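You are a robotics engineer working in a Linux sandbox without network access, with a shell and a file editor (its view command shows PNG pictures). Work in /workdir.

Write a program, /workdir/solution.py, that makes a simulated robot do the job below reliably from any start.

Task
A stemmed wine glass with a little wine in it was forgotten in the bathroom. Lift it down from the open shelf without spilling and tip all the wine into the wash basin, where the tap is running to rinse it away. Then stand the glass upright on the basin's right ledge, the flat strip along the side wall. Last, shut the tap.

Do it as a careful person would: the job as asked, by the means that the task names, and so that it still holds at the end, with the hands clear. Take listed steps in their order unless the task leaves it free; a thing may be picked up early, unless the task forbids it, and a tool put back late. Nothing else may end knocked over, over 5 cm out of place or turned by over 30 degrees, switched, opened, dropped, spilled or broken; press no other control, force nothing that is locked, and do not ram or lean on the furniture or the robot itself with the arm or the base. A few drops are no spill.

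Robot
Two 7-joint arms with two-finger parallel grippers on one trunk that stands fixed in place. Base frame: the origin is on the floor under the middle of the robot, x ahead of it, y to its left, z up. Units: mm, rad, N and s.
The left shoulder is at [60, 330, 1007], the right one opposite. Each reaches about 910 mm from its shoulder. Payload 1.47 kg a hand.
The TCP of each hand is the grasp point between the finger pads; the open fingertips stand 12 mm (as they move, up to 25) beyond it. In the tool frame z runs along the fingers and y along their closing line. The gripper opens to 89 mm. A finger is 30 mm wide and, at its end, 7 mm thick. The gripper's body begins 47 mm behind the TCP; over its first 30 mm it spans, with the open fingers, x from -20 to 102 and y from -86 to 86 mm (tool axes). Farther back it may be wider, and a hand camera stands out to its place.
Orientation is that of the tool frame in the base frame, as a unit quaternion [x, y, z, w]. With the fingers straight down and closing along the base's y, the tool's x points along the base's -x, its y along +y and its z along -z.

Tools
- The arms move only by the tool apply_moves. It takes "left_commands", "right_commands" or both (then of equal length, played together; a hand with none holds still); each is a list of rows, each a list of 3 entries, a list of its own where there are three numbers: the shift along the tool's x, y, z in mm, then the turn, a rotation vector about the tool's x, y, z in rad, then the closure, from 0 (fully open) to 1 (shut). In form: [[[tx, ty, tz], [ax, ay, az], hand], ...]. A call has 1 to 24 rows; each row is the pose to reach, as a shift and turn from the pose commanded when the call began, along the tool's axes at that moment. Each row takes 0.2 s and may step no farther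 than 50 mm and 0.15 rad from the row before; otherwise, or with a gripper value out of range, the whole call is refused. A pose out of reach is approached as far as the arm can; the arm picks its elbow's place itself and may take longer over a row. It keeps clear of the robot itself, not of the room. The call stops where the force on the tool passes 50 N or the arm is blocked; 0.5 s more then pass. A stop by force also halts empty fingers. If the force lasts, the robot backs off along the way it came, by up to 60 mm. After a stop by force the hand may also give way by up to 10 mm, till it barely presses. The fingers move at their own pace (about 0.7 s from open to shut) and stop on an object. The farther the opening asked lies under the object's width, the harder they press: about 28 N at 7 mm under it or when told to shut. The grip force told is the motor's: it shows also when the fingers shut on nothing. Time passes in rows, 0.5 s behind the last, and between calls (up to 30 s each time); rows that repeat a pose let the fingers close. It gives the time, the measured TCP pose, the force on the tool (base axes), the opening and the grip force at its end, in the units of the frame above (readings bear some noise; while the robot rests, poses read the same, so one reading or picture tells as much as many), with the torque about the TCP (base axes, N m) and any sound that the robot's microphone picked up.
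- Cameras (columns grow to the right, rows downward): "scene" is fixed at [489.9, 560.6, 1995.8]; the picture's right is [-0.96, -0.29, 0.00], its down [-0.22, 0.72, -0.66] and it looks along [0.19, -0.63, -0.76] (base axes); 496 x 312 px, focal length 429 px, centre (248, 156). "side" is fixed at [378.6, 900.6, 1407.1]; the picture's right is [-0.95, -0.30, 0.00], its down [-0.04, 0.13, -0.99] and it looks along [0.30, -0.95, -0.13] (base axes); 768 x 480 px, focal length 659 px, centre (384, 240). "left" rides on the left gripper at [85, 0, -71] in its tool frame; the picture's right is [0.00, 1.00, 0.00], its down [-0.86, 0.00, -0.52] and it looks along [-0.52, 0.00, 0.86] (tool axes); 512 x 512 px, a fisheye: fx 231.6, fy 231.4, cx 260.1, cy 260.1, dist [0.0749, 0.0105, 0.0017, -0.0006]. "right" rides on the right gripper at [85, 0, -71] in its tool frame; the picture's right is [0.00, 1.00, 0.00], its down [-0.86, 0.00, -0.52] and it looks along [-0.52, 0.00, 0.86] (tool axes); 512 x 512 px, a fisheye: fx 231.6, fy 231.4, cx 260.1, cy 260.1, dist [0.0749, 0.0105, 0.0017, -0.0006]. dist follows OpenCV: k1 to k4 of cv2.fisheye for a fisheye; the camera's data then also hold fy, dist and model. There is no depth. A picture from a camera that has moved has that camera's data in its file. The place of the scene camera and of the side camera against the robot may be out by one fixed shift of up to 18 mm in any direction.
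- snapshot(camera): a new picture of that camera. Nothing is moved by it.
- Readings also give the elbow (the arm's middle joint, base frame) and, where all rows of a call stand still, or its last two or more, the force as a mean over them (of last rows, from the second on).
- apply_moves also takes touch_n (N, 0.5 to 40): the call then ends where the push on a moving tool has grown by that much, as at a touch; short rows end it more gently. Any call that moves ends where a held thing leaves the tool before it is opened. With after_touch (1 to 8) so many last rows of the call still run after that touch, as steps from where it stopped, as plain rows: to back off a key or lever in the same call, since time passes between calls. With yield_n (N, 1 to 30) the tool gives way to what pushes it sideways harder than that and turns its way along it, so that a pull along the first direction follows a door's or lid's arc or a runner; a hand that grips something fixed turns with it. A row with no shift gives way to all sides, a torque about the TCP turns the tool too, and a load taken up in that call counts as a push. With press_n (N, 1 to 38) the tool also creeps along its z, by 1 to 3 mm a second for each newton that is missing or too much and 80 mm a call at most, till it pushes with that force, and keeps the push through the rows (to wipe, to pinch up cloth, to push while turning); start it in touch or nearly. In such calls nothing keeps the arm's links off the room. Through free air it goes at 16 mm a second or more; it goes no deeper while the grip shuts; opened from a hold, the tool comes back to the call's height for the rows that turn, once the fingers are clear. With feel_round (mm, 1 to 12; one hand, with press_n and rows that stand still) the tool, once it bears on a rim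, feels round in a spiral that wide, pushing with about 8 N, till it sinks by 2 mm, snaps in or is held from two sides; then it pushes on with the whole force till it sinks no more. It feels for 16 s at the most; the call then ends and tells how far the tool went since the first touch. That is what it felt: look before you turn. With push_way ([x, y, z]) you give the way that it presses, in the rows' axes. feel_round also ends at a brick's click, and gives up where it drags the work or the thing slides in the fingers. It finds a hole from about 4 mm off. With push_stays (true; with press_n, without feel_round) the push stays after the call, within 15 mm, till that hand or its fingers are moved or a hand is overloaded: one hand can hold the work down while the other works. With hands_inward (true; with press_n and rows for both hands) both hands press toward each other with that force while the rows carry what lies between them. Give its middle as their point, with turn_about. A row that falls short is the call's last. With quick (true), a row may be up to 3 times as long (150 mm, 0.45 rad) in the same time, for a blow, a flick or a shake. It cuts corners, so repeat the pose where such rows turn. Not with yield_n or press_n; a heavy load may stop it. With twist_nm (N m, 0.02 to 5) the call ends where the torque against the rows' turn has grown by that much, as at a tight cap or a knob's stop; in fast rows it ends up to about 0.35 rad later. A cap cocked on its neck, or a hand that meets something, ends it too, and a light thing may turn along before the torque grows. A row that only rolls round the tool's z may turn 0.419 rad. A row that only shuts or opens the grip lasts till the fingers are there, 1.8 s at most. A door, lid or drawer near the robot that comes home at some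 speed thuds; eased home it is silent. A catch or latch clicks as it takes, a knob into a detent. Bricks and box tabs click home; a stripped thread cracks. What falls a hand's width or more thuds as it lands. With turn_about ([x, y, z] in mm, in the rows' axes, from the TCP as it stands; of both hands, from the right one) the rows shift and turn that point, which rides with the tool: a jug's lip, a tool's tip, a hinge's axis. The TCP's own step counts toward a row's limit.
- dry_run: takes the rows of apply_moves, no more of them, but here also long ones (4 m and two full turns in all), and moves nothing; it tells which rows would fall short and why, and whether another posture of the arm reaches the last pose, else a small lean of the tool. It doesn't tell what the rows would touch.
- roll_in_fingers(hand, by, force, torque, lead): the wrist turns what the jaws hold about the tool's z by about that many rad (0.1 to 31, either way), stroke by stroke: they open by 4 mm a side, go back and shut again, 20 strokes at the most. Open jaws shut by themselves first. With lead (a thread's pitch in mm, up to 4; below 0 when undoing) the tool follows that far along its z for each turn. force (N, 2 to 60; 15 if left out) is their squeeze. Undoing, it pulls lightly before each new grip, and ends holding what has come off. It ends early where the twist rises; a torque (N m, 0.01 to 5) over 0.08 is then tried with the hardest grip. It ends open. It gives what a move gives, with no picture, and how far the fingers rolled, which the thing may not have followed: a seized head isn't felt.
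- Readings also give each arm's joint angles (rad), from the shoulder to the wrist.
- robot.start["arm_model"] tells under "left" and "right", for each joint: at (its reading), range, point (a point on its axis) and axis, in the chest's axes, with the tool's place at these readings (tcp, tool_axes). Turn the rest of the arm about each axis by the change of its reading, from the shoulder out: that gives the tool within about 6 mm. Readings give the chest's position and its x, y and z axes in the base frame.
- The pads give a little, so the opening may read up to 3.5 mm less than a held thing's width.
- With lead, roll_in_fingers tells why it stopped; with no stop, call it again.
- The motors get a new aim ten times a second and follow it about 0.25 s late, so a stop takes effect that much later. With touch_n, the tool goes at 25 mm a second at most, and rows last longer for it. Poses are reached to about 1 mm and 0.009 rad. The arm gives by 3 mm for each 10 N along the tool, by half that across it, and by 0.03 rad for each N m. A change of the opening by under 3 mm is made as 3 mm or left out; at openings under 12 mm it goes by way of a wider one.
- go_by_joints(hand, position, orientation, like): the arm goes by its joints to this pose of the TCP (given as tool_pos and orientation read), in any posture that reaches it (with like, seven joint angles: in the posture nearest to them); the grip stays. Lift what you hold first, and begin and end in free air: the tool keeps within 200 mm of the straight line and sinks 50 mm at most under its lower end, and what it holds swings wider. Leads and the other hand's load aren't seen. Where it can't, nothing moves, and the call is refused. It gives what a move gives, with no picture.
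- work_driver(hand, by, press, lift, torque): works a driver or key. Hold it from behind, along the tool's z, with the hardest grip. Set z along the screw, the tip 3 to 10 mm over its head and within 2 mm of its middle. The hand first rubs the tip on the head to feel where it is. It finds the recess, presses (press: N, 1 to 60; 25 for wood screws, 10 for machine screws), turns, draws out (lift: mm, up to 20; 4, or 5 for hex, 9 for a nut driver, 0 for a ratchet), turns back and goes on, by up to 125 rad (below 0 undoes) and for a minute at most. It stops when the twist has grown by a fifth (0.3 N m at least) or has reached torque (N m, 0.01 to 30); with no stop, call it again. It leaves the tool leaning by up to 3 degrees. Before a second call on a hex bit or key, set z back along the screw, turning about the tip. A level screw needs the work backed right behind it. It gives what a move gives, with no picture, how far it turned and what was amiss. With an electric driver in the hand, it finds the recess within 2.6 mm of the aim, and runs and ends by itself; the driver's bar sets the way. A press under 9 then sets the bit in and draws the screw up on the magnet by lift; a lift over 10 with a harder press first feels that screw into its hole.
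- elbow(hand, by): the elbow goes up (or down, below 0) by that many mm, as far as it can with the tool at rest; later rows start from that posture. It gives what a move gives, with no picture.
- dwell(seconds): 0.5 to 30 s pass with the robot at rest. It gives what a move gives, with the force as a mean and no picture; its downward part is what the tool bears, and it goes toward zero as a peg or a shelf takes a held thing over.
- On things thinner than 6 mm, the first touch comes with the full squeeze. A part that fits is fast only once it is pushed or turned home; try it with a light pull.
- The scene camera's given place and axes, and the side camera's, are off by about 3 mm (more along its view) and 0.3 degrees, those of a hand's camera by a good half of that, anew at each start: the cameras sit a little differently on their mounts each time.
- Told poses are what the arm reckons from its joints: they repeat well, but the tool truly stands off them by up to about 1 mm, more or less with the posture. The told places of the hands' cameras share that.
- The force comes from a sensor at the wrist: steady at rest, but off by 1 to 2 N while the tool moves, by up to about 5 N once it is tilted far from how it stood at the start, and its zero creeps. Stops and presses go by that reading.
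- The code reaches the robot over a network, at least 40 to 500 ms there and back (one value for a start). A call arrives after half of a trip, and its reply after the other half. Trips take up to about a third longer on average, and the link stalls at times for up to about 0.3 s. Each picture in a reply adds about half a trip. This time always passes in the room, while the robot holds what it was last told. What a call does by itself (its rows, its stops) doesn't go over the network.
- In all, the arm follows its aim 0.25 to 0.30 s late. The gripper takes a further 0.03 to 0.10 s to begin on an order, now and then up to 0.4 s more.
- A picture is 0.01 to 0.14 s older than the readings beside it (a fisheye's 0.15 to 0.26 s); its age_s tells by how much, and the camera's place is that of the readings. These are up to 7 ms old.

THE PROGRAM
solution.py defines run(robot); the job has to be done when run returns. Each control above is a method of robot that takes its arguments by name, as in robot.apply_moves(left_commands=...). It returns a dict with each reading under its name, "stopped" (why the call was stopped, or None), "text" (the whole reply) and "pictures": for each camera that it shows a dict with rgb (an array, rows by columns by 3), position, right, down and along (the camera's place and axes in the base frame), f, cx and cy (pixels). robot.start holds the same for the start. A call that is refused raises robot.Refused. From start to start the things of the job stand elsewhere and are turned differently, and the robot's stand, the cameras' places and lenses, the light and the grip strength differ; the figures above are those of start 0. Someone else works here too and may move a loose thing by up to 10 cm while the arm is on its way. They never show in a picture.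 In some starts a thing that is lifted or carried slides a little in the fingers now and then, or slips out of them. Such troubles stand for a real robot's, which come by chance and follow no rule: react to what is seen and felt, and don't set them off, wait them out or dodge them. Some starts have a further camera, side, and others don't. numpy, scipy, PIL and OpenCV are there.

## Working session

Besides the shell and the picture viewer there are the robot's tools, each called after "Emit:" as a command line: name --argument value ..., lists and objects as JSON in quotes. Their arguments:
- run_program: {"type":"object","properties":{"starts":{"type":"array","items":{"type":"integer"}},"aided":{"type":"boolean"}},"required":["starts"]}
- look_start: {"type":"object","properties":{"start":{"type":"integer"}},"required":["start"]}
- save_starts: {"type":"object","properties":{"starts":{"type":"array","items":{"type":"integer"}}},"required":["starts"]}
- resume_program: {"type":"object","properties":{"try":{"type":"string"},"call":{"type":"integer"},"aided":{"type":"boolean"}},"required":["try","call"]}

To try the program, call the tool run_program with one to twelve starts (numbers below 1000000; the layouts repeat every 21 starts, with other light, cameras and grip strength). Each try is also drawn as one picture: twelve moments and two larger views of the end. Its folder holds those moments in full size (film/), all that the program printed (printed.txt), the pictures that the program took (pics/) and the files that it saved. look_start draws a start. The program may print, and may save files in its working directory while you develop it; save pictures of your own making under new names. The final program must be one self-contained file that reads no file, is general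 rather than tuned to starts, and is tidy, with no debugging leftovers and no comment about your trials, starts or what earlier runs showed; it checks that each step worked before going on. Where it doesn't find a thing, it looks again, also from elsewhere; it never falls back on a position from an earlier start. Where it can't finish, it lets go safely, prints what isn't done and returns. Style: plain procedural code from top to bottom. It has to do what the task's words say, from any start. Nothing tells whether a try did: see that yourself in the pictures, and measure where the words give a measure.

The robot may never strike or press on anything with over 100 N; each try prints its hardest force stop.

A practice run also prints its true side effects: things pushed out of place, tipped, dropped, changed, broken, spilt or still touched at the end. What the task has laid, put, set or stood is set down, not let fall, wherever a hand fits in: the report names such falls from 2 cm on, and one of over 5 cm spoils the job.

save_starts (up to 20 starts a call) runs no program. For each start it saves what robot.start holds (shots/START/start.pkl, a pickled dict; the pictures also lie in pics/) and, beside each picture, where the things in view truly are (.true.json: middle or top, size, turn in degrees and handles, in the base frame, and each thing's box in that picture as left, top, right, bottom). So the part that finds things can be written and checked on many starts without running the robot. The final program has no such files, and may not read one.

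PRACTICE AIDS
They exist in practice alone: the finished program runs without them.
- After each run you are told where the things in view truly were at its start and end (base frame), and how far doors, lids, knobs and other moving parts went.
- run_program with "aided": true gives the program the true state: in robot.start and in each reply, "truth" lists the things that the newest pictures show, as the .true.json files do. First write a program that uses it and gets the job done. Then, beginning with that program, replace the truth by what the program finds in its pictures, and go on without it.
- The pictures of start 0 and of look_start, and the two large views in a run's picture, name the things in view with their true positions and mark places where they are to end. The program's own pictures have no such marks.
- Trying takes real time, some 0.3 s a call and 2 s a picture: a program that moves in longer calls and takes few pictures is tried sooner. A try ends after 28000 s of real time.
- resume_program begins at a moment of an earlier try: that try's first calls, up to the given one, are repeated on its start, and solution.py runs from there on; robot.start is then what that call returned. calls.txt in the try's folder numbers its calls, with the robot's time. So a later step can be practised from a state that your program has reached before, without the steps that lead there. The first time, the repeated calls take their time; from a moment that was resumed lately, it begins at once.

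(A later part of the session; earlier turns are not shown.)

```bash
cd /workdir; cat solution.py | head -420
```

```text
"""Empty the wine glass from the bathroom shelf into the basin, stand it on the right ledge, shut the tap.

Lengths are in mm. Places are in the room's frame, which is found in the pictures: its origin lies on the
floor under the tap's pivot, x points at the wall behind the tap, y to the left and z up.
A pose is a pair: the place of the TCP and a matrix whose columns are the tool's axes.
"""
from types import SimpleNamespace

import cv2
import numpy as np
from scipy.ndimage import gaussian_filter, map_coordinates
from scipy.optimize import least_squares
from scipy.spatial.transform import Rotation

UP = np.array([0.0, 0.0, 1.0])
FAR = 9000.0

# The furniture.
SHELF_MIDDLE = np.array([10.0, 255.0, 1211.0])  # of the open compartment's floor
SHELF_RANGE = (45.0, 115.0)
LEDGE_SPOT = np.array([-180.0, -305.0, 838.0])
POUR_SPOT = (-215.0, 15.0)
LEVER_SHUT = np.array([-79.0, 0.0, 1005.0])  # the top of the tap's lever when it is down
EDGE_LINES = (
    ((-399, -330, 809), (-399, 360, 809), (1, 0, 0)),  # front of the basin
    ((-660, 416, 834), (-420, 416, 834), (0, 1, 0)),  # side of the counter
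    ((-674, 440, 835), (-674, 760, 835), (1, 0, 0)),  # front of the counter
)
DARK_DISCS = (((-187, 0, 730), 20.5), ((-10, 312, 844), 18.5))  # the drain and the knob of its plug
KEEP_OUT = {
    "basin front": ((-400, -370, 0), (-335, 390, 840)),
    "basin left": ((-400, 240, 0), (FAR, 390, 840)),
    "basin right": ((-400, -370, 0), (FAR, -250, 840)),
    "basin back": ((-70, -370, 0), (FAR, 390, 840)),
    "basin bowl": ((-400, -370, 0), (FAR, 390, 790)),
    "tap": ((-135, -25, 0), (FAR, 25, 1030)),
    "soap pump": ((-65, -110, 0), (FAR, -25, 1010)),
    "counter": ((-680, 390, 0), (FAR, FAR, 840)),
    "soap dispenser": ((-430, 415, 0), (-300, 510, 1030)),
    "make-up mirror": ((-300, 470, 0), (FAR, FAR, 1150)),
    "cabinet": ((-62, -FAR, 1185), (FAR, 415, FAR)),
    "towel box": ((-20, 415, 1340), (FAR, FAR, FAR)),
    "back wall": ((70, -FAR, 0), (FAR, FAR, FAR)),
    "side wall": ((-432, -FAR, 0), (FAR, -362, FAR)),
    "cord": ((-470, -FAR, 985), (-210, -305, 1260)),
    "toothbrush rack": ((-360, -FAR, 1470), (FAR, -295, FAR)),
    "hair dryer": ((-525, -FAR, 1285), (FAR, -385, FAR)),
    "shower screen": ((-FAR, -FAR, 0), (FAR, -585, FAR)),
}

# The glass; heights count from the underside of its foot.
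GLASS_HEIGHT = 205.0
RIM_RADIUS = 31.0
PROFILE_HEIGHTS = (14.0, 86.0, 90.0, 98.0, 104.0, 110.0, 118.0, 126.0, 135.0, 144.0, 155.0, 185.0, 205.0)
PROFILE_RADII = (4.0, 4.0, 6.2, 15.0, 21.2, 27.1, 32.9, 36.6, 39.2, 40.0, 38.9, 34.2, 31.2)

# A grip tells where the glass is against a pose: the pose's height on the stem, how far the stem lies ahead
# of it (tool z) and aside (tool y), and by how many degrees the glass leans away from the hand.
HIGH_GRIP = np.array([77.0, 2.0, 0.0, 0.0])
LOW_GRIP = np.array([39.0, 9.0, 0.0, -10.0])
AJAR = 0.55
SHUT = 1.0

# Where the stem goes from the left hand to the right one (base frame), and the hands' headings there.
MEETING_PLACE = np.array([510.0, 130.0, 1305.0])
LEFT_HEADING = -90.0
RIGHT_HEADING = 38.0


# ---------------------------------------------------------------- frames and plain moves

def aim(heading, pitch=0.0, roll=0.0):
    """Tool axes with the camera on top: heading to the left, pitch downward, roll to the right (degrees)."""
    level = np.array([[0.0, 0.0, 1.0], [0.0, -1.0, 0.0], [1.0, 0.0, 0.0]])
    return Rotation.from_euler("ZYX", [heading, pitch, roll], degrees=True).as_matrix() @ level


def room_axes(yaw):
    return Rotation.from_euler("z", yaw, degrees=True).as_matrix()


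def to_base(job, pose):
    axes = room_axes(job.yaw)
    return job.origin + axes @ pose[0], axes @ pose[1]


def to_room(job, pose):
    axes = room_axes(job.yaw)
    return axes.T @ (pose[0] - job.origin), axes.T @ pose[1]


def tool(job, hand):
    place = np.array(job.now[hand + "_tool_pos"], float)
    return to_room(job, (place, Rotation.from_quat(job.now[hand + "_orientation"]).as_matrix()))


def joints(job, hand):
    return np.array(job.now[hand + "_joint angles"], float)


def shifted(pose, back=0.0, up=0.0):
    """The pose drawn back level along its heading, and raised."""
    place, axes = pose
    ahead = axes[:, 2] * [1.0, 1.0, 0.0]
    return place - back * ahead / np.linalg.norm(ahead) + up * UP, axes


def in_steps(poses, step, turn):
    """The way through the poses in steps of at most so many mm and rad, without the first pose."""
    steps = []
    for (place, axes), (next_place, next_axes) in zip(poses, poses[1:]):
        shift = next_place - place
        spin = Rotation.from_matrix(axes.T @ next_axes).as_rotvec()
        count = int(np.ceil(max(1.0, np.linalg.norm(shift) / step, np.linalg.norm(spin) / turn)))
        for share in np.arange(1, count + 1) / count:
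            steps.append((place + share * shift, axes @ Rotation.from_rotvec(share * spin).as_matrix()))
    return steps


def play(job, hand, steps, **options):
    place, axes = tool(job, hand)
    rows = [[(axes.T @ (p - place)).tolist(), Rotation.from_matrix(axes.T @ a).as_rotvec().tolist(), job.closure[hand]]
            for p, a in steps]
    job.now = job.robot.apply_moves(**{hand + "_commands": rows}, **options)


def move(job, hand, *poses, step=30.0, turn=0.1):
    """Go through the poses along straight lines, and make sure that the hand got there."""
    steps = in_steps([tool(job, hand), *poses], step, turn)
    for first in range(0, len(steps), 24):
        part = steps[first:first + 24]
        play(job, hand, part)
        place, axes = tool(job, hand)
        miss = np.linalg.norm(place - part[-1][0])
        twist = Rotation.from_matrix(axes.T @ part[-1][1]).magnitude()
        if miss > 12.0 or twist > 0.045:
            raise RuntimeError(f"the {hand} hand fell {miss:.0f} mm short ({job.now['stopped']})")


def set_fingers(job, hand, closure):
    job.closure[hand] = closure
    job.now = job.robot.apply_moves(**{hand + "_commands": [[[0, 0, 0], [0, 0, 0], closure]]})


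def vertical_force(job, hand):
    job.now = job.robot.dwell(seconds=0.5)
    return job.now[hand + "_mean force"][2]


def holds_stem(job, hand):
    return 4.0 < job.now[hand + "_finger_gap"] < 13.0 and job.now[hand + "_grip_force"] > 8.0


# ---------------------------------------------------------------- the arms' postures

def arm_chain(job, hand, angles):
    """For each row of joint angles: the TCP, the tool's axes, and a point and the axis of every joint (base frame)."""
    model = job.robot.start["arm_model"][hand]
    turn = np.tile(np.eye(3), (len(angles), 1, 1))
    shift = np.tile(np.array(job.robot.start["chest position"], float), (len(angles), 1))
    points, axes = [], []
    for point, axis, zero, angle in zip(np.array(model["point"]), np.array(model["axis"]), model["at"], angles.T):
        points.append(turn @ point + shift)
        axes.append(turn @ axis)
        own = Rotation.from_rotvec(np.outer(angle - zero, axis)).as_matrix()
        shift = shift + np.einsum("nij,nj->ni", turn, point - own @ point)
        turn = turn @ own
    tcp = turn @ np.array(model["tcp"]) + shift
    return tcp, turn @ np.array(model["tool_axes"]).T, np.stack(points, 1), np.stack(axes, 1)


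def track(job, hand, angles, pose, rounds):
    """Bring each posture to the pose by the least joint motion, as the arm does; also gives the remaining errors."""
    place, axes = to_base(job, pose)
    for done in range(rounds + 1):
        tcp, tool_axes, points, joint_axes = arm_chain(job, hand, angles)
        spin = Rotation.from_matrix(axes @ tool_axes.transpose(0, 2, 1)).as_rotvec()
        error = np.hstack([place - tcp, 300.0 * spin])
        if done == rounds:
            return angles, np.linalg.norm(error, axis=1)
        slopes = np.concatenate([np.cross(joint_axes, tcp[:, None] - points), 300.0 * joint_axes], 2)
        normal = slopes.transpose(0, 2, 1) @ slopes + 100.0 * np.eye(6)
        change = (slopes @ np.linalg.solve(normal, error[..., None]))[..., 0]
        angles = angles + change / np.maximum(1.0, np.abs(change).max(1, keepdims=True) / 0.4)


def limit_margin(job, hand, angles):
    low, high = np.array(job.robot.start["arm_model"][hand]["range"]).T
    return np.minimum(angles - low, high - angles).min(-1)


def postures(job, hand, pose):
    """Many sets of joint angles that all reach the pose."""
    low, high = np.array(job.robot.start["arm_model"][hand]["range"]).T
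    angles, error = track(job, hand, job.chance.uniform(low, high, (400, 7)), pose, 40)
    angles = (angles + np.pi) % (2 * np.pi) - np.pi
    return angles[(error < 1.0) & (limit_margin(job, hand, angles) > 0.1)]


def arm_balls(job, hand, angles, with_hand):
    """Centres and radii of balls that cover the arm, and if asked the hand with what it holds."""
    tcp, tool_axes, points, axes = arm_chain(job, hand, angles)
    shoulder, upper, elbow, wrist = (points[:, k] for k in (1, 2, 3, 5))
    a2, a4, a5, a6 = ((1.0 if hand == "left" else -1.0) * axes[:, k] for k in (1, 3, 4, 5))
    x, y, z = tool_axes.transpose(2, 0, 1)
    balls = [(shoulder - 85 * a2 + 0.35 * (upper - shoulder), 55), (shoulder + 0.65 * (upper - shoulder), 55),
             (elbow - 25 * a4, 55), (elbow + 70 * a4, 52), (wrist + 330 * a5 + 65 * a4, 52), (wrist + 280 * a5, 50),
             (wrist + 200 * a5, 48), (wrist + 140 * a5 + 35 * a6, 45), (wrist + 70 * a5 + 70 * a6, 42),
             (wrist + 60 * a6, 46), (wrist - 15 * a6, 48)]
    if with_hand:
        balls += [(tcp - 190 * z, 45), (tcp - 100 * z, 60), (tcp - 80 * z + 90 * x, 25),
                  (tcp - 60 * z + 55 * y, 30), (tcp - 60 * z - 55 * y, 30), (tcp, 30)]
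        if job.carrier == hand:
            balls += [(tcp + 120 * x, 60), (tcp - 60 * x, 40)]
    return np.stack([centre for centre, _ in balls], 1), np.array([radius for _, radius in balls], float)


def clearance(job, hand, angles, with_hand=False):
    """Each posture's distance from the furniture and the robot's mast; with the hand, also from the other arm."""
    centres, radii = arm_balls(job, hand, angles, with_hand)
    low, high = np.array(list(job.keep_out.values()), float).transpose(1, 0, 2)
    places = ((centres - job.origin) @ room_axes(job.yaw))[:, :, None]
    outside = np.maximum(low - places, places - high)
    gaps = (np.linalg.norm(np.maximum(outside, 0.0), axis=3) + np.minimum(outside.max(3), 0.0)).min(2)
    gaps = np.minimum(gaps, np.hypot(centres[..., 0] + 110.0, centres[..., 1]) - 32.0)
    if with_hand:
        other = "left" if hand == "right" else "right"
        other_centres, other_radii = arm_balls(job, other, joints(job, other)[None], True)
        gaps = np.minimum(gaps, (np.linalg.norm(centres[:, :, None] - other_centres[0], axis=3) - other_radii).min(2))
    return (gaps - radii).min(1)


def route_scores(job, hand, angles, route, with_hand=False):
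    """How well each posture follows the route (its clearance, cut where it lags, swings or nears a joint's limit),
    and the posture it ends in."""
    scores = np.full(len(angles), 150.0)
    for pose in in_steps(route, 30.0, 0.1):
        after, error = track(job, hand, angles, pose, 3)
        scores = np.minimum.reduce([scores, clearance(job, hand, after, with_hand), 150.0 - 100.0 * error,
                                    200.0 - 400.0 * np.abs(after - angles).max(1),
                                    500.0 * (limit_margin(job, hand, after) - 0.05)])
        angles = after
    return scores, angles


def score_from_here(job, hand, route):
    lead_in, angles = route_scores(job, hand, joints(job, hand)[None], [tool(job, hand), route[0]], True)
    return min(lead_in[0], route_scores(job, hand, angles, route)[0][0])


def swing_scores(job, hand, ways):
    """For each way through four postures by the joints: its clearance, and how badly it tilts a held glass."""
    scores = 500.0 * (limit_margin(job, hand, ways[:, 1:3]).min(1) - 0.05)
    tilts = np.zeros(len(ways))
    for leg in range(3):
        for share in np.linspace(0.0, 1.0, 9)[1:]:
            angles = ways[:, leg] + share * (ways[:, leg + 1] - ways[:, leg])
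            leaving = 50.0 * max(0.0, 1.0 - 2.0 * (leg + share))
            scores = np.minimum(scores, clearance(job, hand, angles, True) + leaving)
            if job.carrier == hand:
                upright, _, rising = np.clip(arm_chain(job, hand, angles)[1][:, 2].T, -1.0, 1.0)
                tilts = np.maximum(tilts, np.degrees(np.arccos(upright) - np.minimum(rising, 0.0)))
    return scores, tilts


def best_swing(job, hand, routes):
    """Of all postures at the routes' first poses and all ways there, the choice that keeps farthest from everything;
    gives its score and the postures to go through."""
    ends, end_scores = [], []
    for route in routes:
        found = postures(job, hand, route[0])
        if len(found) > 0:
            alike = np.abs(found[:, None] - found).max(2) < 0.25
            ends.extend(found)
            end_scores.extend(np.where(alike, route_scores(job, hand, found, route)[0], np.inf).min(1))
    if not ends:
        raise RuntimeError(f"the {hand} arm doesn't reach")
    ends, end_scores = np.array(ends), np.array(end_scores)
    drawn = job.chance.choice(np.flatnonzero(end_scores >= min(end_scores.max() - 25.0, 70.0)), 1500)
    ways = np.linspace(joints(job, hand), ends[drawn], 4, axis=1)
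    ways[:, 1:3] += job.chance.normal(size=(1500, 1, 7)) * job.chance.uniform(0.0, 0.8, (1500, 1, 1))
    for _ in range(8 if job.carrier == hand else 2):
        scores, tilts = swing_scores(job, hand, ways)
        scores = np.minimum(scores, end_scores[drawn])
        travel = np.abs(np.diff(ways, axis=1)).sum((1, 2))
        worth = np.minimum(scores, 80.0) + 0.1 * scores - 2.0 * travel - 1.5 * tilts
        kept = np.repeat(np.argsort(-worth)[:20], 20)
        ways, drawn = ways[kept], drawn[kept]
        ways[1:, 1:3] += job.chance.normal(size=(399, 2, 7)) * job.chance.uniform(0.0, 0.25, (399, 1, 1))
    return scores[kept[0]], ways[0]


def swing(job, hand, through):
    """Go through these postures by the joints, in short legs, so that the arm keeps to the way that was checked."""
    for first, last in zip(through, through[1:]):
        legs = int(np.ceil(max(1.0, np.abs(last - first).max() / 0.9)))
        for angles in np.linspace(first, last, legs + 1)[1:]:
            tcp, tool_axes, points, _ = arm_chain(job, hand, angles[None])
            try:
                job.now = job.robot.go_by_joints(hand=hand, position=tcp[0].tolist(), like=angles.tolist(),
                                                 orientation=Rotation.from_matrix(tool_axes[0]).as_quat().tolist())
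            except job.robot.Refused:
                return
            if job.now["stopped"]:
                raise RuntimeError(f"the {hand} arm was stopped ({job.now['stopped']})")


def start_route(job, hand, routes):
    """Bring the hand to the first pose of the best route, in a posture that can follow it; gives that route."""
    for _ in range(4):
        scores = [score_from_here(job, hand, route) for route in routes]
        route = routes[int(np.argmax(scores))]
        if max(scores) > 55.0:
            break
        best, through = best_swing(job, hand, routes)
        if max(scores) > max(15.0, best - 15.0):
            break
        if best > 15.0:
            swing(job, hand, through)
    else:
        raise RuntimeError(f"the {hand} arm finds no free way")
    move(job, hand, route[0])
    return route


# ---------------------------------------------------------------- pictures

def as_view(job, picture):
    """A picture with its camera's pose, and its brightness on a scale where equal contrasts are equal steps."""
    axes = np.stack([picture["right"], picture["down"], picture["along"]], 1).astype(float)
    place, axes = to_room(job, (np.array(picture["position"], float), axes))
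    grey = cv2.GaussianBlur(picture["rgb"].astype(np.float32).mean(2), (0, 0), 0.7)
    return SimpleNamespace(place=place, axes=axes, lens=picture, grey=np.log(grey + 20.0))


def take_view(job, hand):
    job.now = job.robot.dwell(seconds=0.5)
    return as_view(job, job.robot.snapshot(camera=hand)["pictures"][hand])


def pixels(view, points):
    """Columns and rows at which a hand's fisheye camera shows these points."""
    x, y, z = np.moveaxis((points - view.place) @ view.axes, -1, 0)
    aside = np.hypot(x, y) + 1e-9
    angle = np.arctan2(aside, z)
    bend = angle * np.polyval([*view.lens["dist"][::-1], 1.0], np.minimum(angle, 1.3) ** 2) / aside
    return view.lens["cx"] + view.lens["f"] * bend * x, view.lens["cy"] + view.lens["fy"] * bend * y


def sample(view, layer, points):
    """The layer's values at these points; NaN outside the lens's circle and where the gripper's body is."""
    columns, rows = pixels(view, points)
    values = map_coordinates(layer, [rows, columns], order=1, cval=np.nan)
    across, down = (columns - view.lens["cx"]) / view.lens["f"], (rows - view.lens["cy"]) / view.lens["fy"]
    return np.where((np.hypot(across, down) < 1.15) & (down < 0.62), values, np.nan)


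# ---------------------------------------------------------------- finding the room

def room_edges():
    """Points on the edges that mark the wash place, and at each the way to the brighter side."""
    points, normals = [], []
    for first, last, normal in EDGE_LINES:
        points.append(np.linspace(first, last, 16))
        normals.append(np.tile(normal, (16, 1)))
    angles = np.linspace(0.0, 2.0 * np.pi, 12, endpoint=False)
    outward = np.stack([np.cos(angles), np.sin(angles), 0.0 * angles], 1)
    for centre, radius in DARK_DISCS:
        points.append(centre + radius * outward)
        normals.append(outward)
    return np.concatenate(points), np.concatenate(normals).astype(float)


def edge_contrast(views, points, normals, reach):
    """How much of the edges shows in the views, from -1 to 1, judged this far to either side of them."""
    steps = [sample(v, v.grey, points + reach * normals) - sample(v, v.grey, points - reach * normals) for v in views]
    return np.nan_to_num(np.tanh(np.array(steps) / 0.4)).mean((0, -1))


def fit_room(views, origin, yaw):
    """Draw a guess of the room's place onto the edges nearest to it; gives the origin, the yaw and the contrast."""
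    points, normals = room_edges()
    for reach in (24.0, 10.0, 6.0):
        axes = room_axes(yaw)
        offsets = np.arange(-reach, reach + 0.1, 0.5)
        across = origin + (points[:, None] + offsets[:, None] * normals[:, None]) @ axes.T
        ahead = 4.0 * (normals @ axes.T)[:, None]
        steps = np.concatenate([sample(v, v.grey, across + ahead) - sample(v, v.grey, across - ahead) for v in views])
        steps = np.nan_to_num(steps)
        shown = steps.max(1) > 0.15
        if shown.sum() < 20:
            break
        p, n = np.tile(points, (len(views), 1))[shown], np.tile(normals, (len(views), 1))[shown]
        slopes = np.stack([n[:, 0], n[:, 1], np.radians(p[:, 0] * n[:, 1] - p[:, 1] * n[:, 0])], 1)
        found = offsets[steps.argmax(1)][shown]
        change = least_squares(lambda c: slopes @ c - found, np.zeros(3), loss="soft_l1", f_scale=1.5).x
        origin, yaw = origin + axes @ [change[0], change[1], 0.0], yaw + change[2]
    axes = room_axes(yaw)
    return origin, yaw, edge_contrast(views, origin + points @ axes.T, normals @ axes.T, 6.0)


def search_room(views):
    """Try every place and turn of the wash place within the arms' reach, and refine the likeliest ones."""
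    points, normals = room_edges()
    origins = np.array([(x, y, 0.0) for x in range(200, 1100, 20) for y in range(-1000, 800, 20)])
    origins = origins[np.abs(np.linalg.norm(origins, axis=1) - 870.0) < 200.0]
    guesses = []
    for yaw in np.arange(-72.0, 73.0, 3.0):
        axes = room_axes(yaw)
        facing = origins[np.abs((origins @ axes)[:, 1]) < 450.0]
        contrast = edge_contrast(views, facing[:, None] + points[::2] @ axes.T, normals[::2] @ axes.T, 18.0)
        guesses += [(contrast[k], facing[k], yaw) for k in np.argsort(-contrast)[:4]]
    guesses.sort(key=lambda guess: -guess[0])
    return max((fit_room(views, origin, yaw) for _, origin, yaw in guesses[:12]), key=lambda fit: fit[2])


def look_farther(job, hand):
    """A new view from nearer the robot's middle, with the camera tipped up a little."""
    place, axes = tool(job, hand)
    move(job, hand, (place * [1.0, 0.88, 1.0], Rotation.from_euler("y", -8.0, degrees=True).as_matrix() @ axes))
```

```bash
cd /workdir; sed -n 420,790p solution.py
```

```text
    move(job, hand, (place * [1.0, 0.88, 1.0], Rotation.from_euler("y", -8.0, degrees=True).as_matrix() @ axes))
    return take_view(job, hand)


def find_room(job):
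    """Set the room's frame from both hands' pictures; till then it equals the base frame."""
    views = [as_view(job, job.robot.start["pictures"][hand]) for hand in ("left", "right")]
    for attempt in range(4):
        if attempt > 0:
            views = [look_farther(job, hand) for hand in ("left", "right")]
        origin, yaw, contrast = search_room(views)
        if contrast > 0.4:
            job.origin, job.yaw = origin, yaw
            return
    raise RuntimeError("the wash basin is not to be seen")


# ---------------------------------------------------------------- finding the glass

def glass_in(pose, grip):
    """The place of the glass's foot and the direction of its stem, for one grip or for rows of them."""
    place, axes = pose
    height, ahead, aside, lean = np.moveaxis(grip, -1, 0)[..., None]
    up = np.cos(np.radians(lean)) * axes[:, 0] + np.sin(np.radians(lean)) * axes[:, 2]
    return place + ahead * axes[:, 2] + aside * axes[:, 1] - height * up, up


def holding_pose(foot, heading, grip):
    """The pose in which a hand with this grip has the glass upright at this place."""
    axes = aim(heading, -grip[3])
    return foot - glass_in((np.zeros(3), axes), grip)[0], axes


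def glass_outline(view, feet, ups):
    """For each place of the foot and direction of the stem: points on the outline and the outward normals there."""
    heights = np.concatenate([np.linspace(22.0, 80.0, 10), np.linspace(92.0, 126.0, 18), np.linspace(131.0, 201.0, 15)])
    below, radii, above = (np.interp(heights + step, PROFILE_HEIGHTS, PROFILE_RADII) for step in (-3.0, 0.0, 3.0))
    slopes = (above - below) / 6.0
    to_camera = view.place - feet
    camera_height = (to_camera * ups).sum(1, keepdims=True)
    to_camera = to_camera - camera_height * ups
    distance = np.linalg.norm(to_camera, axis=1, keepdims=True)
    front, ups = (to_camera / distance)[:, None], ups[:, None]
    cosine = np.clip((radii + (camera_height - heights) * slopes) / distance, -1.0, 1.0)[..., None]
    hidden = np.where(np.abs(cosine) < 1.0, 0.0, np.nan)
    points, normals = [], []
    for side in (1.0, -1.0):
        outward = cosine * front + side * np.sqrt(1.0 - cosine ** 2) * np.cross(ups, front)
        points.append(feet[:, None] + heights[:, None] * ups + radii[:, None] * outward + hidden)
        normals.append((outward - slopes[:, None] * ups) / np.hypot(1.0, slopes)[:, None])
    return np.concatenate(points, 1), np.concatenate(normals, 1)


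def edge_field(view, blur):
    """The picture's edges as complex numbers with twice their angle, so that light-dark equals dark-light."""
    slope = cv2.Sobel(view.grey, cv2.CV_32F, 1, 0) + 1j * cv2.Sobel(view.grey, cv2.CV_32F, 0, 1)
    return gaussian_filter(slope ** 2 / (np.abs(slope) ** 2 + 0.12 ** 2), blur)


def outline_match(view, feet, ups, blur):
    """How well the picture's edges follow each outline, less how well they follow a line a little outside it."""
    points, normals = glass_outline(view, feet, ups)
    pixel = normals * np.linalg.norm(points - view.place, axis=2, keepdims=True) / view.lens["f"]
    on, outside = points + 0.7 * pixel, points + (2.7 + 2.0 * blur) * pixel
    way = np.array(pixels(view, outside)) - np.array(pixels(view, on))
    way = np.exp(-2j * np.arctan2(way[1], way[0]))
    field = edge_field(view, blur)
    match = ((sample(view, field, on) - 0.7 * sample(view, field, outside)) * way).real
    return np.nansum(match, 1) / np.maximum(np.isfinite(match).sum(1), 0.6 * match.shape[1])


def fit_glass(job, view, pose, centre, spread):
    """The grip within centre +- spread that puts the glass best on the picture, and its match (0 to 1)."""
    spread = np.array(spread, float)
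    grips = centre + spread * job.chance.uniform(-1.0, 1.0, (5000, 4))
    for blur, scatter in ((4.0, 0.15), (3.0, 0.12), (2.3, 0.09), (1.7, 0.06), (1.2, 0.04), (0.9, 0.02), (0.9, 0.0)):
        match = outline_match(view, *glass_in(pose, grips), blur) - 0.02 * np.abs(grips[:, 3] - centre[3])
        best = grips[np.argsort(-match)[:30]]
        grips = np.repeat(best, 40, 0) + scatter * spread * job.chance.normal(size=(1200, 4))
        grips = np.clip(np.concatenate([best, grips]), centre - spread, centre + spread)
    return best[0], match.max()


def standing_glass(job, hand, middle, reach):
    """The foot of a glass that the hand sees standing within this reach (x, y) of the middle, or None."""
    pose = middle, aim(0.0)
    found, match = fit_glass(job, take_view(job, hand), pose, np.zeros(4), (0.0, *reach, 0.0))
    return glass_in(pose, found)[0] if match > 0.27 else None


def update_grip(job, view):
    """See where the glass now sits in the carrier's fingers, in which it may have slid."""
    middle = np.array([58.0, 5.0, 0.0, job.grip[3]])
    found, match = fit_glass(job, view, tool(job, job.carrier), middle, (32.0, 19.0, 5.0, 8.0))
    if match > 0.35:
        job.grip = found * [1.0, 1.0, 0.0, 1.0]


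def shows_wine(job, view):
    """Whether the bottom of the upright bowl in the hand is darker than its middle."""
    place, axes = tool(job, job.carrier)
    foot, up = glass_in((place, axes), job.grip)
    across = np.linspace(-10.0, 10.0, 11)[:, None, None] * axes[:, 1]
    bottom, middle = (np.nanmedian(sample(view, view.grey, foot + np.outer(heights, up) + across))
                      for heights in ((112.0, 116.0, 120.0), (135.0, 140.0, 145.0)))
    return bottom < middle - 0.35


# ---------------------------------------------------------------- the steps of the job

def look_pose(y=270.0):
    return np.array([-250.0, y, SHELF_MIDDLE[2] + 80.0]), aim(0.0)


def shelf_pose(foot):
    """The hand round the stem, turned so that it clears the compartment's side walls."""
    return holding_pose(foot, np.interp(foot[1], [150.0, 210.0, 300.0, 360.0], [-28.0, 0.0, 0.0, 28.0]), HIGH_GRIP)


def pour_poses(heading, side):
    """From upright to emptied by rolling the level hand, with the lip over the basin's bowl all the way."""
    lip = np.array([GLASS_HEIGHT - HIGH_GRIP[0], side * RIM_RADIUS, HIGH_GRIP[1]])
    poses = []
    for roll, lip_z in ((0, 1215), (45, 1080), (75, 970), (90, 925), (110, 895), (145, 880)):
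        axes = aim(heading, 0.0, side * roll)
        poses.append((np.array([*POUR_SPOT, lip_z]) - axes @ lip, axes))
    return poses


def fetch_routes(foot):
    """The ways from in front of the glass to the end of the pour."""
    grip = shelf_pose(foot)
    return [[shifted(grip, 200.0), grip, shifted(grip, 190.0, 15.0), *pour_poses(heading, side)]
            for heading, side in ((10.0, 1), (-70.0, -1))]


def shelf_routes(foot):
    """The way to put the glass back on the shelf, and out again without it."""
    down = shelf_pose(foot)
    return [[shifted(down, 190.0, 20.0), shifted(down, up=20.0), down, shifted(down, 70.0), shifted(down, 190.0)]]


def ledge_routes(grip):
    """The ways from over the basin to the ledge, and back without the glass."""
    routes = []
    for heading, place, first_heading in ((-48.0, (-210.0, -135.0, 1045.0), -20.0),
                                          (-70.0, (-220.0, -165.0, 1060.0), -70.0)):
        over = np.array(place), aim(first_heading, -grip[3])
        down = holding_pose(LEDGE_SPOT, heading, grip)
        routes.append([over, shifted(down, up=65.0), down, shifted(down, 70.0), shifted(down, 110.0, 110.0),
                       shifted(over, up=40.0)])
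    return routes


def check_hold(job):
    if not holds_stem(job, job.carrier):
        raise RuntimeError("the glass has left the fingers")


def find_glass(job, hand):
    for y in (270.0, 330.0, 200.0):
        move(job, hand, look_pose(y))
        foot = standing_glass(job, hand, SHELF_MIDDLE, SHELF_RANGE)
        if foot is not None:
            return foot
    raise RuntimeError("the glass is not to be seen on the shelf")


def close_in(job, hand, foot):
    """Near the stem in stages and look again at each; gives the foot's place, or None if the glass was moved."""
    for back in (200.0, 110.0, 45.0, 0.0):
        move(job, hand, shifted(shelf_pose(foot), back), step=20.0)
        seen = standing_glass(job, hand, SHELF_MIDDLE, SHELF_RANGE)
        if seen is None or np.linalg.norm(seen - foot) > 8.0 + 0.08 * back:
            return None
        foot = seen
    move(job, hand, shelf_pose(foot))
    return foot


def lift_out(job, hand):
    """Grip the stem, raise the glass and draw it out of the compartment; tells whether it came along."""
    set_fingers(job, hand, SHUT)
    job.carrier, job.grip = hand, HIGH_GRIP
    for back, up, step in ((0.0, 15.0, 4.0), (190.0, 0.0, 20.0)):
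        try:
            if holds_stem(job, hand):
                move(job, hand, shifted(tool(job, hand), back, up), step=step)
        except RuntimeError:
            if holds_stem(job, hand):
                raise
    return holds_stem(job, hand)


def take_glass(job, hand):
    """Lift the glass out of the shelf; gives the poses for the pour."""
    job.closure[hand] = AJAR
    start_route(job, hand, [[look_pose(), *route] for route in fetch_routes(SHELF_MIDDLE + [0.0, 55.0, 0.0])])
    for _ in range(6):
        foot = find_glass(job, hand)
        route = start_route(job, hand, fetch_routes(foot))
        job.shelf_spot = close_in(job, hand, foot)
        if job.shelf_spot is not None and lift_out(job, hand):
            return route[3:]
        job.carrier = None
        set_fingers(job, hand, AJAR)
        move(job, hand, shifted(tool(job, hand), max(0.0, tool(job, hand)[0][0] + 200.0)), step=20.0)
    raise RuntimeError("the glass could not be gripped")


def pour(job, poses):
    """Tip the glass over the basin and raise it again; tells whether it is seen empty."""
    hand = job.carrier
    move(job, hand, poses[0], step=25.0)
    for _ in range(3):
        check_hold(job)
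        move(job, hand, *poses[1:3], step=25.0, turn=0.08)
        move(job, hand, *poses[3:], step=15.0, turn=0.05)
        job.now = job.robot.dwell(seconds=5.0)
        move(job, hand, *poses[-2::-1], step=30.0, turn=0.12)
        check_hold(job)
        view = take_view(job, hand)
        update_grip(job, view)
        if not shows_wine(job, view):
            return True
    return False


def taking_pose(job):
    """The right hand round the stem, just under the fingers of the left one."""
    foot, up = glass_in(tool(job, "left"), job.grip)
    under = foot + (job.grip[0] - HIGH_GRIP[0] + LOW_GRIP[0]) * up
    return holding_pose(under - LOW_GRIP[0] * UP, RIGHT_HEADING - job.yaw, LOW_GRIP)


def hand_over(job):
    """Pass the glass from the left hand, which doesn't reach the ledge, to the right one."""
    offer = to_room(job, holding_pose(MEETING_PLACE - HIGH_GRIP[0] * UP, LEFT_HEADING, HIGH_GRIP))
    start_route(job, "left", [[offer, shifted(offer, 110.0)]])
    check_hold(job)
    take = taking_pose(job)
    job.closure["right"] = AJAR
    start_route(job, "right", [[shifted(take, 170.0), take, *route] for route in ledge_routes(LOW_GRIP)])
    for _ in range(3):
        for back in (130.0, 60.0):
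            move(job, "right", shifted(taking_pose(job), back))
            update_grip(job, take_view(job, "right"))
        move(job, "right", taking_pose(job), step=15.0)
        set_fingers(job, "right", SHUT)
        if holds_stem(job, "right"):
            set_fingers(job, "left", AJAR)
            job.carrier, job.grip = "right", LOW_GRIP
            move(job, "left", shifted(offer, 110.0), step=20.0)
            check_hold(job)
            return
        set_fingers(job, "right", AJAR)
    move(job, "right", shifted(take, 170.0))
    raise RuntimeError("the right hand misses the stem")


def lower_until_borne(job, hand, lowest):
    """Lower the glass till a second light push no longer moves it."""
    for _ in range(6):
        before = tool(job, hand)
        play(job, hand, in_steps([before, lowest], 2.5, 0.1)[:24], touch_n=4.0)
        if job.now["stopped"] and before[0][2] - tool(job, hand)[0][2] < 2.5:
            return
    raise RuntimeError("the glass finds no footing")


def foot_to_spot(job, spot):
    """How far the foot of the glass in the hand is seen to be from the spot."""
    check_hold(job)
    update_grip(job, take_view(job, job.carrier))
    return spot - glass_in(tool(job, job.carrier), job.grip)[0]


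def set_down(job, routes, spot):
    """Stand the glass on the spot and take the hand away; tells whether it is then seen standing there."""
    hand = job.carrier
    route = start_route(job, hand, routes)
    move(job, hand, route[1], step=25.0)
    shift = foot_to_spot(job, spot)
    place, axes = tool(job, hand)
    move(job, hand, (place + shift * [1.0, 1.0, 0.0], axes), step=10.0)
    lower_until_borne(job, hand, (place + shift - 15.0 * UP, axes))
    if foot_to_spot(job, spot)[2] < -12.0:
        raise RuntimeError("the hand is held up before the glass stands")
    set_fingers(job, hand, AJAR)
    job.carrier = None
    job.keep_out["glass"] = (spot - [42.0, 42.0, 0.0], spot + [42.0, 42.0, GLASS_HEIGHT])
    move(job, hand, shifted(tool(job, hand), 70.0), step=15.0)
    seen = None
    for pose in route[4:]:
        move(job, hand, pose)
        if seen is None:
            seen = standing_glass(job, hand, spot, (20.0, 20.0))
    return seen is not None


def shut_tap(job):
    """Press the lever down with the shut fingers; tells whether it bears them at the height where it is shut."""
    routes = []
    for heading in (15.0, -20.0):
        press = shifted((LEVER_SHUT + 24.0 * UP, aim(heading, 25.0)), 16.0)
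        routes.append([shifted(press, 130.0, 60.0), shifted(press, up=40.0), press])
    job.closure["right"] = SHUT
    away, _, (place, axes) = start_route(job, "right", routes)
    shut = False
    for aside in (0.0, 7.0, -7.0):
        press = place + [0.0, aside, 0.0], axes
        move(job, "right", shifted(press, up=40.0))
        free = vertical_force(job, "right")
        play(job, "right", in_steps([tool(job, "right"), shifted(press, up=-10.0)], 4.0, 0.1), touch_n=20.0)
        borne = vertical_force(job, "right") - free > 4.0 or job.now["stopped"]
        shut = borne and abs(tool(job, "right")[0][2] - place[2]) < 4.0
        move(job, "right", shifted(press, up=40.0))
        if shut:
            break
    move(job, "right", away)
    return shut


def let_go(job):
    """After a trouble, stand the glass where the hand reaches; the fingers open only once it is borne."""
    if job.carrier is None or not holds_stem(job, job.carrier):
        return
    try:
        if job.carrier == job.fetcher:
            set_down(job, shelf_routes(job.shelf_spot), job.shelf_spot)
            print("The glass was put back on the shelf.")
        else:
            set_down(job, ledge_routes(LOW_GRIP), LEDGE_SPOT)
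            print("The glass was left on the ledge.")
    except (RuntimeError, job.robot.Refused) as trouble:
        print(f"Putting the glass down stopped too: {trouble}.")


def run(robot):
    job = SimpleNamespace(robot=robot, now=robot.start, origin=np.zeros(3), yaw=0.0, keep_out=dict(KEEP_OUT),
                          closure={"left": 0.0, "right": 0.0}, fetcher=None, carrier=None, grip=None, shelf_spot=None,
                          chance=np.random.default_rng(0))
    done = {"emptying the glass": False, "standing it on the ledge": False, "shutting the tap": False}
    try:
        find_room(job)

        # Keep the right hand away from the hair dryer on the side wall.
        place, axes = tool(job, "right")
        move(job, "right", (place + [-30.0, 110.0, 0.0], axes))

        # The ledge is on the right hand's side, so that hand fetches the glass if it reaches all of the shelf.
        far_corner = shelf_pose(SHELF_MIDDLE + [30.0, 105.0, 0.0])
        job.fetcher = "right" if len(postures(job, "right", far_corner)) > 20 else "left"
        done["emptying the glass"] = pour(job, take_glass(job, job.fetcher))

        if job.fetcher == "left":
            # A stem that has slid up in the fingers leaves too little room under them; it is gripped anew.
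            if job.grip[0] < HIGH_GRIP[0] - 11.0:
                set_down(job, shelf_routes(job.shelf_spot), job.shelf_spot)
                take_glass(job, "left")
            hand_over(job)
        grip = HIGH_GRIP if job.fetcher == "right" else LOW_GRIP
        done["standing it on the ledge"] = set_down(job, ledge_routes(grip), LEDGE_SPOT)
        done["shutting the tap"] = shut_tap(job)
    except (RuntimeError, robot.Refused) as trouble:
        print(f"Stopped: {trouble}.")
        let_go(job)
    missing = [step for step in done if not done[step]]
    print("Not done: " + ", ".join(missing) + "." if missing else "All done.")
```

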